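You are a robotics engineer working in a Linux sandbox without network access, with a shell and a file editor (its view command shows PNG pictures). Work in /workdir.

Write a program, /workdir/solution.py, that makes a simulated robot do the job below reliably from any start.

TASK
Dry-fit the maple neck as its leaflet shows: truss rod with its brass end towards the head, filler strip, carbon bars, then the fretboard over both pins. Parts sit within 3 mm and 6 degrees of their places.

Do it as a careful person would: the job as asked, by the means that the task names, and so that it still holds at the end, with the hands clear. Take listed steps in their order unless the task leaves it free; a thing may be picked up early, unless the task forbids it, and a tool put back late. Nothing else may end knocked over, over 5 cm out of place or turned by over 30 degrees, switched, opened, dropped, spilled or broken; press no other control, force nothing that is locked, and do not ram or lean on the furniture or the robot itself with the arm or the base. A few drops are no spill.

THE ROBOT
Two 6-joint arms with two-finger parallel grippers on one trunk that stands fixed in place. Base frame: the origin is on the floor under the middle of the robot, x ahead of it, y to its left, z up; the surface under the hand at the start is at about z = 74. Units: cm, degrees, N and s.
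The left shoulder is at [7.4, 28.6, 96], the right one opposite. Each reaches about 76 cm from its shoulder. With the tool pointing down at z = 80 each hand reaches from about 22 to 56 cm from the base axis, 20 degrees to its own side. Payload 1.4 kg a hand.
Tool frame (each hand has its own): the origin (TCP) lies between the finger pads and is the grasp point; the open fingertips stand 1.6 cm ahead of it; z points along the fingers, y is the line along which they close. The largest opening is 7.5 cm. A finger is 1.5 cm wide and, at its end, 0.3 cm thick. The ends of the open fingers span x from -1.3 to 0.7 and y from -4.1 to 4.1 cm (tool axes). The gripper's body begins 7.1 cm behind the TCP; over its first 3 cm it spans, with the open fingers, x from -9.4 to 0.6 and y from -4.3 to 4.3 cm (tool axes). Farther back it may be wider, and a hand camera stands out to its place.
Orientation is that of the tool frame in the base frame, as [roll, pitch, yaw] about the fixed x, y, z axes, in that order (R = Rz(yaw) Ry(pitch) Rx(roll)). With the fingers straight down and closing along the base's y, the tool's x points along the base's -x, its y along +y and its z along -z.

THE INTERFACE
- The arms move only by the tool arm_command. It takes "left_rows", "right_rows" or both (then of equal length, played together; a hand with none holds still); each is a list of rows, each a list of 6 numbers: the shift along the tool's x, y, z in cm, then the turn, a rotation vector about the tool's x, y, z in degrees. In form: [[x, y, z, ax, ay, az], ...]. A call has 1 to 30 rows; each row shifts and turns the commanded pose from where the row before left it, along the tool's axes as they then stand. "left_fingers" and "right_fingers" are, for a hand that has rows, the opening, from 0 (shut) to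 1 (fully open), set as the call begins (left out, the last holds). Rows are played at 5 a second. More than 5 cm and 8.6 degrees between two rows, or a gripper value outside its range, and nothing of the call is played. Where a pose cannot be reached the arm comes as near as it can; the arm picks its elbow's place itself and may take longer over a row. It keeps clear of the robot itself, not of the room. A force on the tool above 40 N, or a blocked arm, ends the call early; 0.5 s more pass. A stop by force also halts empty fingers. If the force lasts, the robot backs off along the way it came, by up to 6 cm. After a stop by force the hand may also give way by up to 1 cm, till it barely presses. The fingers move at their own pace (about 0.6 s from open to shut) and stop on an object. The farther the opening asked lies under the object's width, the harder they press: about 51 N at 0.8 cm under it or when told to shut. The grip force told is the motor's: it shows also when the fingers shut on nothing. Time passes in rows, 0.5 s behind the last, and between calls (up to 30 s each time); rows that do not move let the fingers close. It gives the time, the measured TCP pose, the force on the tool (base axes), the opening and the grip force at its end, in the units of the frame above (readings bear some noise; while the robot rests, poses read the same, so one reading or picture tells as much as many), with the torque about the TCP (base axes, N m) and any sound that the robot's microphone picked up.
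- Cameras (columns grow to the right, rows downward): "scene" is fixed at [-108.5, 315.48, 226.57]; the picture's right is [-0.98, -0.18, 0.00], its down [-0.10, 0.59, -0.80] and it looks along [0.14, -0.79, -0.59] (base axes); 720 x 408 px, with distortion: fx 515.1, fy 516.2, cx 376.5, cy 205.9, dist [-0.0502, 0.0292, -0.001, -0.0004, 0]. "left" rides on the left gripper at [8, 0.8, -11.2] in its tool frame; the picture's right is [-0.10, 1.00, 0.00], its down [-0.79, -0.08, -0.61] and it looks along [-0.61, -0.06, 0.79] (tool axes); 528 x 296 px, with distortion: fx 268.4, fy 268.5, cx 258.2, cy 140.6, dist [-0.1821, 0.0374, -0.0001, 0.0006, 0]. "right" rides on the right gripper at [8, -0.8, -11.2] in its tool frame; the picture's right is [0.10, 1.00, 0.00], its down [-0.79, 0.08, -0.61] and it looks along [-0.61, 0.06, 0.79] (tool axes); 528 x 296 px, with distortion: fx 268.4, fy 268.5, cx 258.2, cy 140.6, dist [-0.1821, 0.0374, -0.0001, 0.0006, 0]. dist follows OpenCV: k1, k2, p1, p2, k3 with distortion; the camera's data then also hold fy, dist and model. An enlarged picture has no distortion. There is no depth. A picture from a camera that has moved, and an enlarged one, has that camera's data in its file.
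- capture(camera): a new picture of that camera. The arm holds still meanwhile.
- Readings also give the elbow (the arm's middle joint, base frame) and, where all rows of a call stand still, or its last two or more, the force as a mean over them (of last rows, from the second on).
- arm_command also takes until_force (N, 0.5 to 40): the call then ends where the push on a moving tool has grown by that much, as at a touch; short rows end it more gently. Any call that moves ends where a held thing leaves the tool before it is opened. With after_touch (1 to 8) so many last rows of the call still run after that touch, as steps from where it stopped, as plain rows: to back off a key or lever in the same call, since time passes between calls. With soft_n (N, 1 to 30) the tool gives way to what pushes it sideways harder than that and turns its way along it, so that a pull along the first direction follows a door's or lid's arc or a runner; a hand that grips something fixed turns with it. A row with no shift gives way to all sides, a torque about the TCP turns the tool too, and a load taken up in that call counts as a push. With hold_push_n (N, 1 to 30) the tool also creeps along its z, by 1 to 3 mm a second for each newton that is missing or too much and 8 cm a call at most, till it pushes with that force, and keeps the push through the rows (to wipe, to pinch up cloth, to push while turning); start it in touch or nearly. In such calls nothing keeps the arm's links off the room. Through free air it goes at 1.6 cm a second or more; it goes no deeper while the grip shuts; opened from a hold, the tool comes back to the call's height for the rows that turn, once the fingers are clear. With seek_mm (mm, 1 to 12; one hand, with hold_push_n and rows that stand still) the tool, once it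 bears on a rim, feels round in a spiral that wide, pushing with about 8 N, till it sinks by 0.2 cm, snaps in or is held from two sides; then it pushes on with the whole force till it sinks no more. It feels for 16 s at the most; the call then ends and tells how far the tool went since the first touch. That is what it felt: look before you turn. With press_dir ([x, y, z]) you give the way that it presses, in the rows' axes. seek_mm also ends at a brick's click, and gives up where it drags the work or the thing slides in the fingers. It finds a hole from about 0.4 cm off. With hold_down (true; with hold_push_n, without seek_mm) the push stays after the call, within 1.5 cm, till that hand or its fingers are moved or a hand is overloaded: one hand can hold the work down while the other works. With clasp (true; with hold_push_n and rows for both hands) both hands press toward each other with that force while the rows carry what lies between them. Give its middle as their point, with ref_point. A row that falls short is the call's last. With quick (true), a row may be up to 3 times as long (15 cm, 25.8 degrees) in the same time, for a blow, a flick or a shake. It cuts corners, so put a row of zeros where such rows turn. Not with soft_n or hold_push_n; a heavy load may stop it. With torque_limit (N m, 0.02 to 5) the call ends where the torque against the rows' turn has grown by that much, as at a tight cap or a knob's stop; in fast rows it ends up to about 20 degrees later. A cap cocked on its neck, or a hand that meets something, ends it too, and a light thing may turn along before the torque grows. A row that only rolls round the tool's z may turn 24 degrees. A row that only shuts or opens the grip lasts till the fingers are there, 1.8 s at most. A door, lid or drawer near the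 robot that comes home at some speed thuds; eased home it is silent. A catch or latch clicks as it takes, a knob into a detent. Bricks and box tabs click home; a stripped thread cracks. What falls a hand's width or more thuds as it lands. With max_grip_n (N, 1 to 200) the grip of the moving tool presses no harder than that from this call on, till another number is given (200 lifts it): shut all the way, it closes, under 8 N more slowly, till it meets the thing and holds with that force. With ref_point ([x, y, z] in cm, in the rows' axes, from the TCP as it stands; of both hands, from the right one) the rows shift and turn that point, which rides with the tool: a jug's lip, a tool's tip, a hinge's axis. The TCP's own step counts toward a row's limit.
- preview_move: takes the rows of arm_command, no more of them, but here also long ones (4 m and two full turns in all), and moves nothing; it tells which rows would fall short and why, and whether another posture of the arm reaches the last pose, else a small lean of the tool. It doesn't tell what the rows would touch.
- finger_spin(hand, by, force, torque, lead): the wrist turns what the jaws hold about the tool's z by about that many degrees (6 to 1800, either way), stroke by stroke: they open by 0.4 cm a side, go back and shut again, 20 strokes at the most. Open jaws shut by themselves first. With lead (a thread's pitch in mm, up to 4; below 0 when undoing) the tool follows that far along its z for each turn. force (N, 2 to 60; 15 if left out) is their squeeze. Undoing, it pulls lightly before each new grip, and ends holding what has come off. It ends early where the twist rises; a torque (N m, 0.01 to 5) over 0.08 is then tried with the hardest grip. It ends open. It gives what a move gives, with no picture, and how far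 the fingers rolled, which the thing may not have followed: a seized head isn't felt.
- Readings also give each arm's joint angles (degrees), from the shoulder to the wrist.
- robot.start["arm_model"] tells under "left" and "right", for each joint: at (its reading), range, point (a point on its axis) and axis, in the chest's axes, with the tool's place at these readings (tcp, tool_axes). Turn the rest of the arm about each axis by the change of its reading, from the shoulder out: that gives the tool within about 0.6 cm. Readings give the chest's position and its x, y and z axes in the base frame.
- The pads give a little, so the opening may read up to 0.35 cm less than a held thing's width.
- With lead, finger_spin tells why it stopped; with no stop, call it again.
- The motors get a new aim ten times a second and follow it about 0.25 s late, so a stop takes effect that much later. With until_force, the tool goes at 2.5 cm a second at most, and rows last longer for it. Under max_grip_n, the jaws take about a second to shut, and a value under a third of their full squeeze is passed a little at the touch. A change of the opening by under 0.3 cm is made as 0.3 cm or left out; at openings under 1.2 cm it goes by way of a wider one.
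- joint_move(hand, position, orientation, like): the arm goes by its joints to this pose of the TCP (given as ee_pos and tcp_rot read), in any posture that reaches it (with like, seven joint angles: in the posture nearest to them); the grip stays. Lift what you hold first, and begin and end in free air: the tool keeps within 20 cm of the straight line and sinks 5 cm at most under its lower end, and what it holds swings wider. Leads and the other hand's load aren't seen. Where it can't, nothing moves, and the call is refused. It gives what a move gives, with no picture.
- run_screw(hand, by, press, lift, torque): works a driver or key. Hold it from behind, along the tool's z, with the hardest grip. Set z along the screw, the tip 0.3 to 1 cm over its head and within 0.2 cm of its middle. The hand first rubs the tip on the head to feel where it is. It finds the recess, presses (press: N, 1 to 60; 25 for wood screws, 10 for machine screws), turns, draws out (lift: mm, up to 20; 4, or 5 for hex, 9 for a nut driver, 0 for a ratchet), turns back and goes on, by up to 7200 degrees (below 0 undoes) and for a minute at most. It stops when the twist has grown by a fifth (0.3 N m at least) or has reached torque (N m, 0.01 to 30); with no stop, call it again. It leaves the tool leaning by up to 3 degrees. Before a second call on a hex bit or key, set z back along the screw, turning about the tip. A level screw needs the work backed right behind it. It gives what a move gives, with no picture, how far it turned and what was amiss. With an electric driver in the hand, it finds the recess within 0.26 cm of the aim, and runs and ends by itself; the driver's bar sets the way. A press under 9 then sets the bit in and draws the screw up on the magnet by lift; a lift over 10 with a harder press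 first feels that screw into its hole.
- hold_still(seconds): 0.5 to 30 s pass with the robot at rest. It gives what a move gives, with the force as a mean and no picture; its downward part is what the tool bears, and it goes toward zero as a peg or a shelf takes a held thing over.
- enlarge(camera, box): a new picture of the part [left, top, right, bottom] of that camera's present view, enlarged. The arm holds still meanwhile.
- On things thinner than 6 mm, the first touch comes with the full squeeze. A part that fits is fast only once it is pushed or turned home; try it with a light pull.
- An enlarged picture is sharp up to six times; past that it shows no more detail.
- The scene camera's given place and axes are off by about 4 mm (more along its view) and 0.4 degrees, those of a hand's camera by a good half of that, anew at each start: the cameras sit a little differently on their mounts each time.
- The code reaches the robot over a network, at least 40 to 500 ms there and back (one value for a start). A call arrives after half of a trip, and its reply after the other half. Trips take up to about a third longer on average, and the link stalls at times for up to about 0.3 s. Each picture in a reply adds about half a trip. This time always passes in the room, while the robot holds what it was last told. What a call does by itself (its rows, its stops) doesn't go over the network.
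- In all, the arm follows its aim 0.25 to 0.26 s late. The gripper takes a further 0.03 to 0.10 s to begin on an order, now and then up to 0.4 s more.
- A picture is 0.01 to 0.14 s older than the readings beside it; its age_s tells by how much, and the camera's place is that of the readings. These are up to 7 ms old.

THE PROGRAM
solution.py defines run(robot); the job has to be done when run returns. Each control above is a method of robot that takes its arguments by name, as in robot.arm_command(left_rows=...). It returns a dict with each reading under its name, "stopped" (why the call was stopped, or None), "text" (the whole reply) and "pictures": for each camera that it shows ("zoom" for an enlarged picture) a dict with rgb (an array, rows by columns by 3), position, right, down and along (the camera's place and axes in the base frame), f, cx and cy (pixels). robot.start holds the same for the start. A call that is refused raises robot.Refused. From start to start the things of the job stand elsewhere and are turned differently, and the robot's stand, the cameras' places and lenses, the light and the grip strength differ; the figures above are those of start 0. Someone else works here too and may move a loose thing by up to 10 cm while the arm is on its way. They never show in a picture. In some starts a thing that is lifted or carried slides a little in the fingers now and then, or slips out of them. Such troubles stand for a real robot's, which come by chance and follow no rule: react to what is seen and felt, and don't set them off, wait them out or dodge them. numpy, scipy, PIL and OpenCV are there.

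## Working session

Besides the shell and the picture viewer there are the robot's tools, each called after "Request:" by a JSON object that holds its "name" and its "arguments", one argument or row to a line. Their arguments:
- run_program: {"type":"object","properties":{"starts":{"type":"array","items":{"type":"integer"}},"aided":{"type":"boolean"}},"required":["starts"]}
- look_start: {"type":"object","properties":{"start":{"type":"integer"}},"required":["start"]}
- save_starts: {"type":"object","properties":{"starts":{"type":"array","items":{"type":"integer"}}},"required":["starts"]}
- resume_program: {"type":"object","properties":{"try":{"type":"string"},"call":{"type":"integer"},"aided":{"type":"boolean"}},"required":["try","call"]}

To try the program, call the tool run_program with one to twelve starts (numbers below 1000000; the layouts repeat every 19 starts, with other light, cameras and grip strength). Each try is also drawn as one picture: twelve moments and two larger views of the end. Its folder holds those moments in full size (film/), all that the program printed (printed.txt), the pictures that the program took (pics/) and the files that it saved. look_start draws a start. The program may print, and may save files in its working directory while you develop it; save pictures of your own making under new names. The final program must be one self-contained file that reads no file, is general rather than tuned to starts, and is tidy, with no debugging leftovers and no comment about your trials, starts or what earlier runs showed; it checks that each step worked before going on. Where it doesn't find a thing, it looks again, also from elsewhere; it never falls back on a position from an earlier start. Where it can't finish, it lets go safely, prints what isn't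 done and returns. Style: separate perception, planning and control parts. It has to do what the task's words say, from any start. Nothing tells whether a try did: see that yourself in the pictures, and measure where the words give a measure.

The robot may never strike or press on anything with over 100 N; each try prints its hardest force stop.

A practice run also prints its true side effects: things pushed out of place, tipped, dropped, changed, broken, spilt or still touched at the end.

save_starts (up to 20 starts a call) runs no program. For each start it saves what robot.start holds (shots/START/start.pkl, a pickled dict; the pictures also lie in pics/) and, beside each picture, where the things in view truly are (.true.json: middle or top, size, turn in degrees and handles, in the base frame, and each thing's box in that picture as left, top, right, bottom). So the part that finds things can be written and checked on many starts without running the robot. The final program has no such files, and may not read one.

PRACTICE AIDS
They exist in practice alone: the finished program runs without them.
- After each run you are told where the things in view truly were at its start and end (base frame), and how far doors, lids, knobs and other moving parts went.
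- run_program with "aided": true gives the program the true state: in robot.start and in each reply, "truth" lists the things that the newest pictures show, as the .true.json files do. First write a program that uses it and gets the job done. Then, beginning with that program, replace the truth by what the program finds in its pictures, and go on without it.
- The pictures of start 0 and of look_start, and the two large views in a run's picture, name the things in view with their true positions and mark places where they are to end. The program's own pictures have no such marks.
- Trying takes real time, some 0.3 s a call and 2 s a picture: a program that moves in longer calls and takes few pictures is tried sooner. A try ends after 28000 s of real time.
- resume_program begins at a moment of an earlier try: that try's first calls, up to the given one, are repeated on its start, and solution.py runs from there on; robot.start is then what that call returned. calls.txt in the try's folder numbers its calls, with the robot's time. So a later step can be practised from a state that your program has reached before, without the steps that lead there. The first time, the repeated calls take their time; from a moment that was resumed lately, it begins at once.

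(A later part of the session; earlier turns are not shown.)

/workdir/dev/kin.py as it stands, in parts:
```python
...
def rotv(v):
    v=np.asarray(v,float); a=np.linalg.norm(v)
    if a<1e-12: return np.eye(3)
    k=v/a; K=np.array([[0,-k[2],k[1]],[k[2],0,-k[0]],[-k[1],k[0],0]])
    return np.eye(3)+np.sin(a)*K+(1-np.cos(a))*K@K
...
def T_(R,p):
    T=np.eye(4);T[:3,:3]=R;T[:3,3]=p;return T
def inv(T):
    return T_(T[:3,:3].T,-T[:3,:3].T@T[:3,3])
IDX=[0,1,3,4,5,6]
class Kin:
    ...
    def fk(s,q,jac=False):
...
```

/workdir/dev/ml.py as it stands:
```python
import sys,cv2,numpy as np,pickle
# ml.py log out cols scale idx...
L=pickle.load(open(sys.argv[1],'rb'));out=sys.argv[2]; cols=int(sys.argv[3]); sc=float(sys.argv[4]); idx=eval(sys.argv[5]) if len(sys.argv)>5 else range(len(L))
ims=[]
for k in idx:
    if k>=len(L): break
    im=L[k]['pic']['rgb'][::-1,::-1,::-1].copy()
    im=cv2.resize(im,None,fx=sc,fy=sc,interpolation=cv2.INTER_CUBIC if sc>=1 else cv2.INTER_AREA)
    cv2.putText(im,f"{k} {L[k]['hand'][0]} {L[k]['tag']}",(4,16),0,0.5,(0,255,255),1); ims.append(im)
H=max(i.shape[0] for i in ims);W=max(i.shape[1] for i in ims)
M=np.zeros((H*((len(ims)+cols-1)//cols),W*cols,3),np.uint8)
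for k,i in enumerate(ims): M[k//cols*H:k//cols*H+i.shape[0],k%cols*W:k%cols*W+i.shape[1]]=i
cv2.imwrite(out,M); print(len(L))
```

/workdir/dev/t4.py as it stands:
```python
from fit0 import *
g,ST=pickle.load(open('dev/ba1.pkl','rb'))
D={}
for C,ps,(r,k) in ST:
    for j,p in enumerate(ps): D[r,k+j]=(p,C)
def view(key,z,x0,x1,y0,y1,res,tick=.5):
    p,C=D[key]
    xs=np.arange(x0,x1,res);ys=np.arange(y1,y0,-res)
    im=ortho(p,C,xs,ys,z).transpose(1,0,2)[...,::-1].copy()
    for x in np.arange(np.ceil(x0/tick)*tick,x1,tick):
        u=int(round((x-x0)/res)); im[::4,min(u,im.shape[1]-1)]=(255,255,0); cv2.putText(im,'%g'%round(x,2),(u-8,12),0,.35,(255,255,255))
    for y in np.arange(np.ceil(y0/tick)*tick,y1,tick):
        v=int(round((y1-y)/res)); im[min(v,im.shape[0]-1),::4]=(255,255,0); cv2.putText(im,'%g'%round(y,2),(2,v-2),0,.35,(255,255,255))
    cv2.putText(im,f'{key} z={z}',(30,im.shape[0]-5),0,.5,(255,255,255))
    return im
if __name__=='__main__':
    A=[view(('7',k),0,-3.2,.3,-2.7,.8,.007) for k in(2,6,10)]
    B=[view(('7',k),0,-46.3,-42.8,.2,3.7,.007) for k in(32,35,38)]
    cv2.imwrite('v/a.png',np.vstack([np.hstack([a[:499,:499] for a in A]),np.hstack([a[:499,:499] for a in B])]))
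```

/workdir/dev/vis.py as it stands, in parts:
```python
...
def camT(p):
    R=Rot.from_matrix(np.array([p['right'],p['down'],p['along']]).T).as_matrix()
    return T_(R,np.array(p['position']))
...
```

View /workdir/v/a.png

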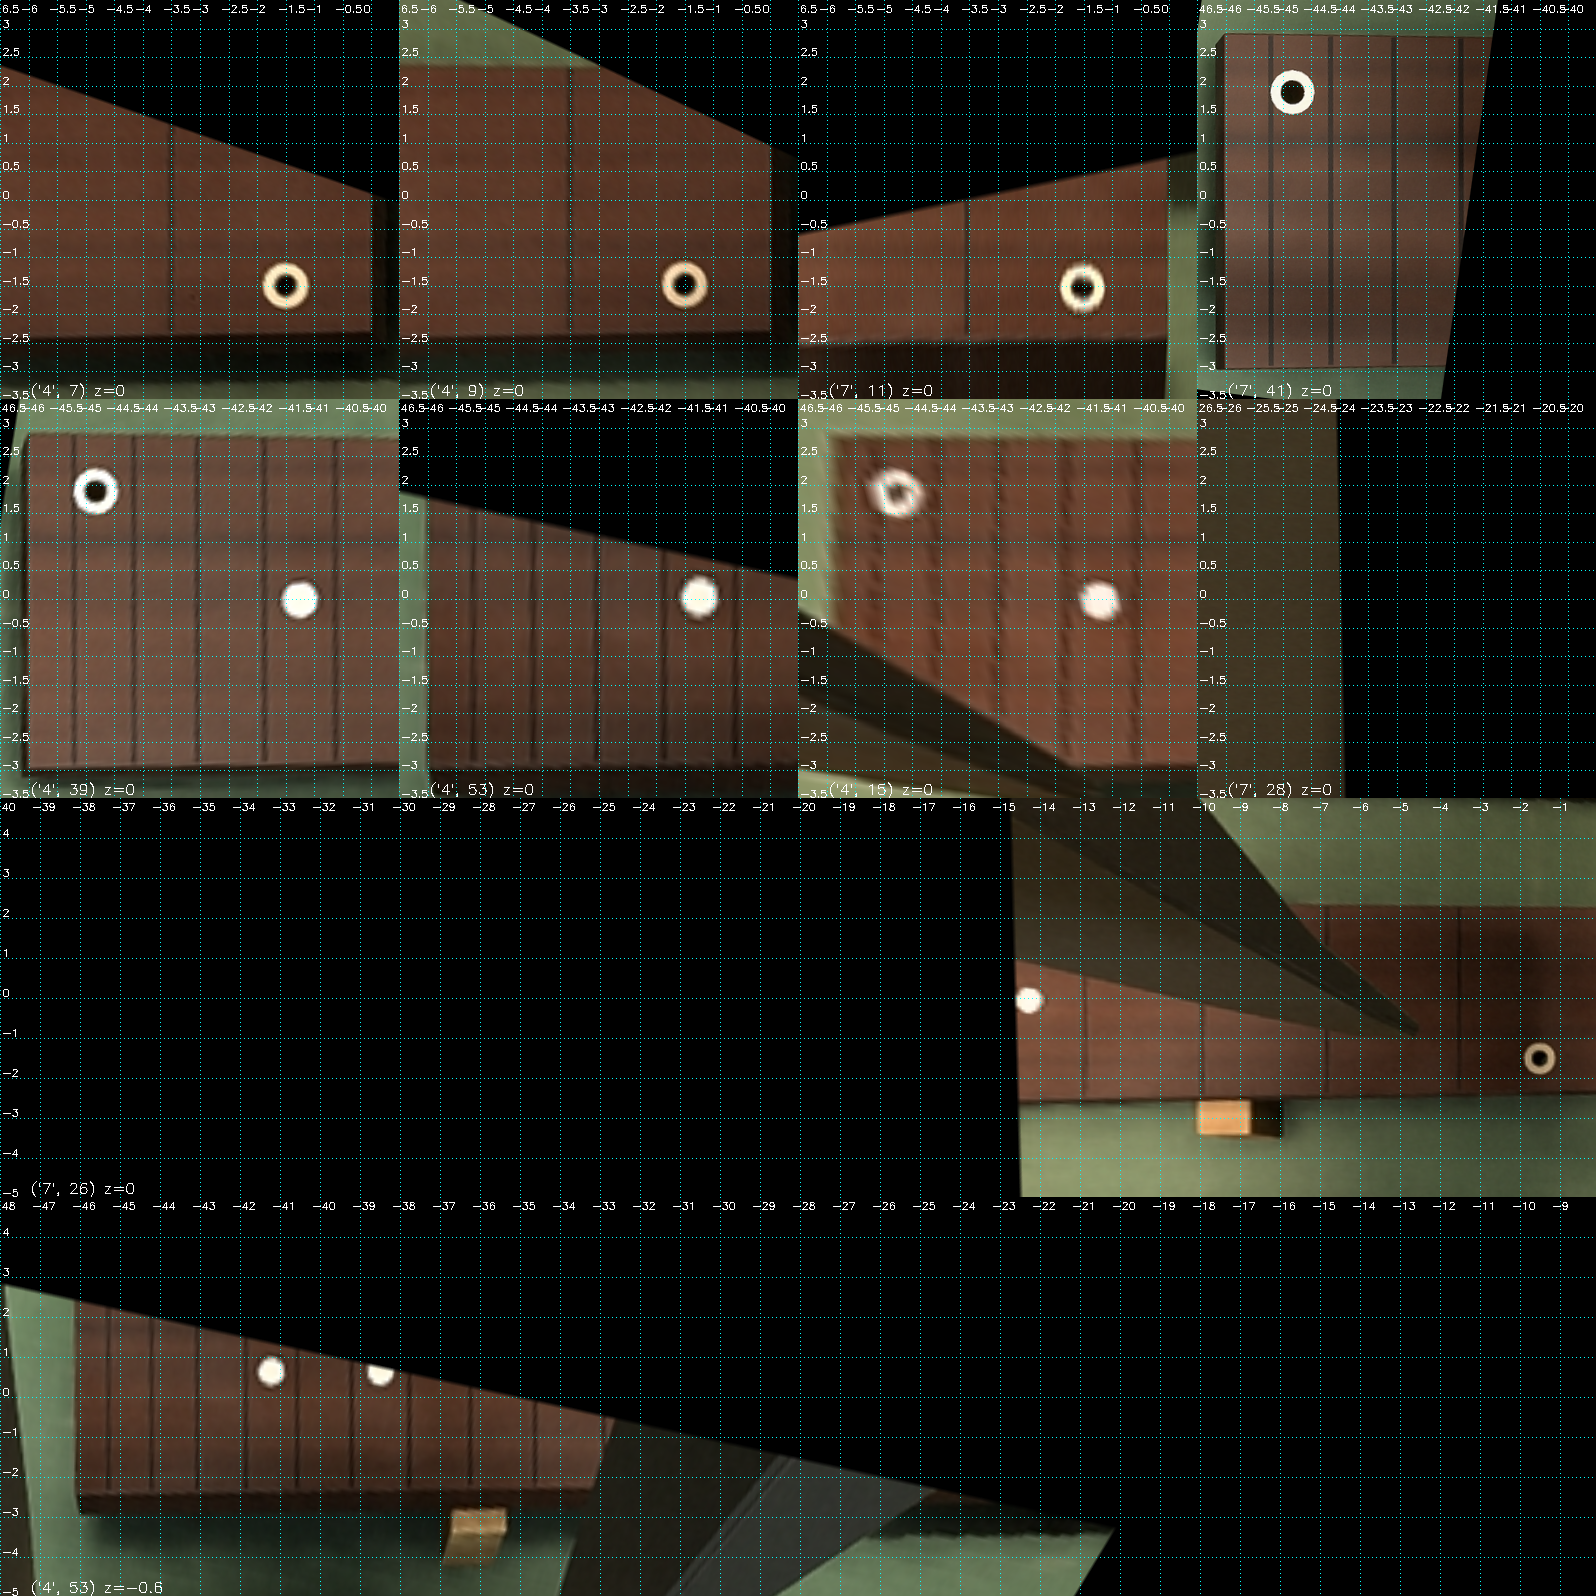

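```bash
cd /workdir; cat > dev/t7.py <<'E'
from t4 import *
from lib import pose
L7=pickle.load(open('runs/007_start0/log.pkl','rb')); st=pickle.load(open('shots/0/start.pkl','rb'))
OFF={'left':[-1.79,1.09,0.94,0.03,1.62,-0.03],'right':[2.23,0.38,0.8,-5.03,-1.05,-2.]}
N=T_(rotv([0,0,np.radians(-90+2.27)]),np.array([45.2,-21.43,76.93]))
Rd=T_(rotv([0,0,np.radians(-96)]),[31.2,-10.7,76.93-1.15])
for j in(15,16,17,18,45,46,47,48):
    l=L7[j];h=l['hand'];k=Kin(st,h);q=np.radians(l['r'][h+'_joint angles'])[IDX]
    D['r',j]=(l['pic'],inv(Rd)@k.fk(q+np.radians(OFF[h]))@inv(k.fk(q))@camT(l['pic']))
for k in list(D):
    if k[0]!='r': D['n',k]=(D[k][0],inv(Rd)@N@D[k][1])
a=view(('r',17),-.1,16,24,-1.5,1.5,.01,.5)[:299,:799]; b=view(('r',47),0,-24,-16,-1.5,1.5,.01,.5)[:299,:799]
c=[view(('n',k),-.65,x-8,x+8,-8,6,.04,1)[:349,:399] for k,x in((('4',6),12),(('4',10),12),(('4',11),12),(('4',46),-12))]
c2=[view(('n',k),-.65,x-8,x+8,-8,6,.04,1)[:349,:399] for k,x in((('4',47),-12),(('4',13),-12),(('4',49),12),(('7',39),-12))]
cv2.imwrite('v/a.png',np.vstack([np.hstack([a,b])[:,:1596],np.hstack(c),np.hstack(c2)]))
E
python3 dev/t7.py;  python3 dev/ml.py runs/007_start0/log.pkl v/b.png 3 1 "[50,55,60,52,53,58,63,67,68]"
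```

```text
69
```

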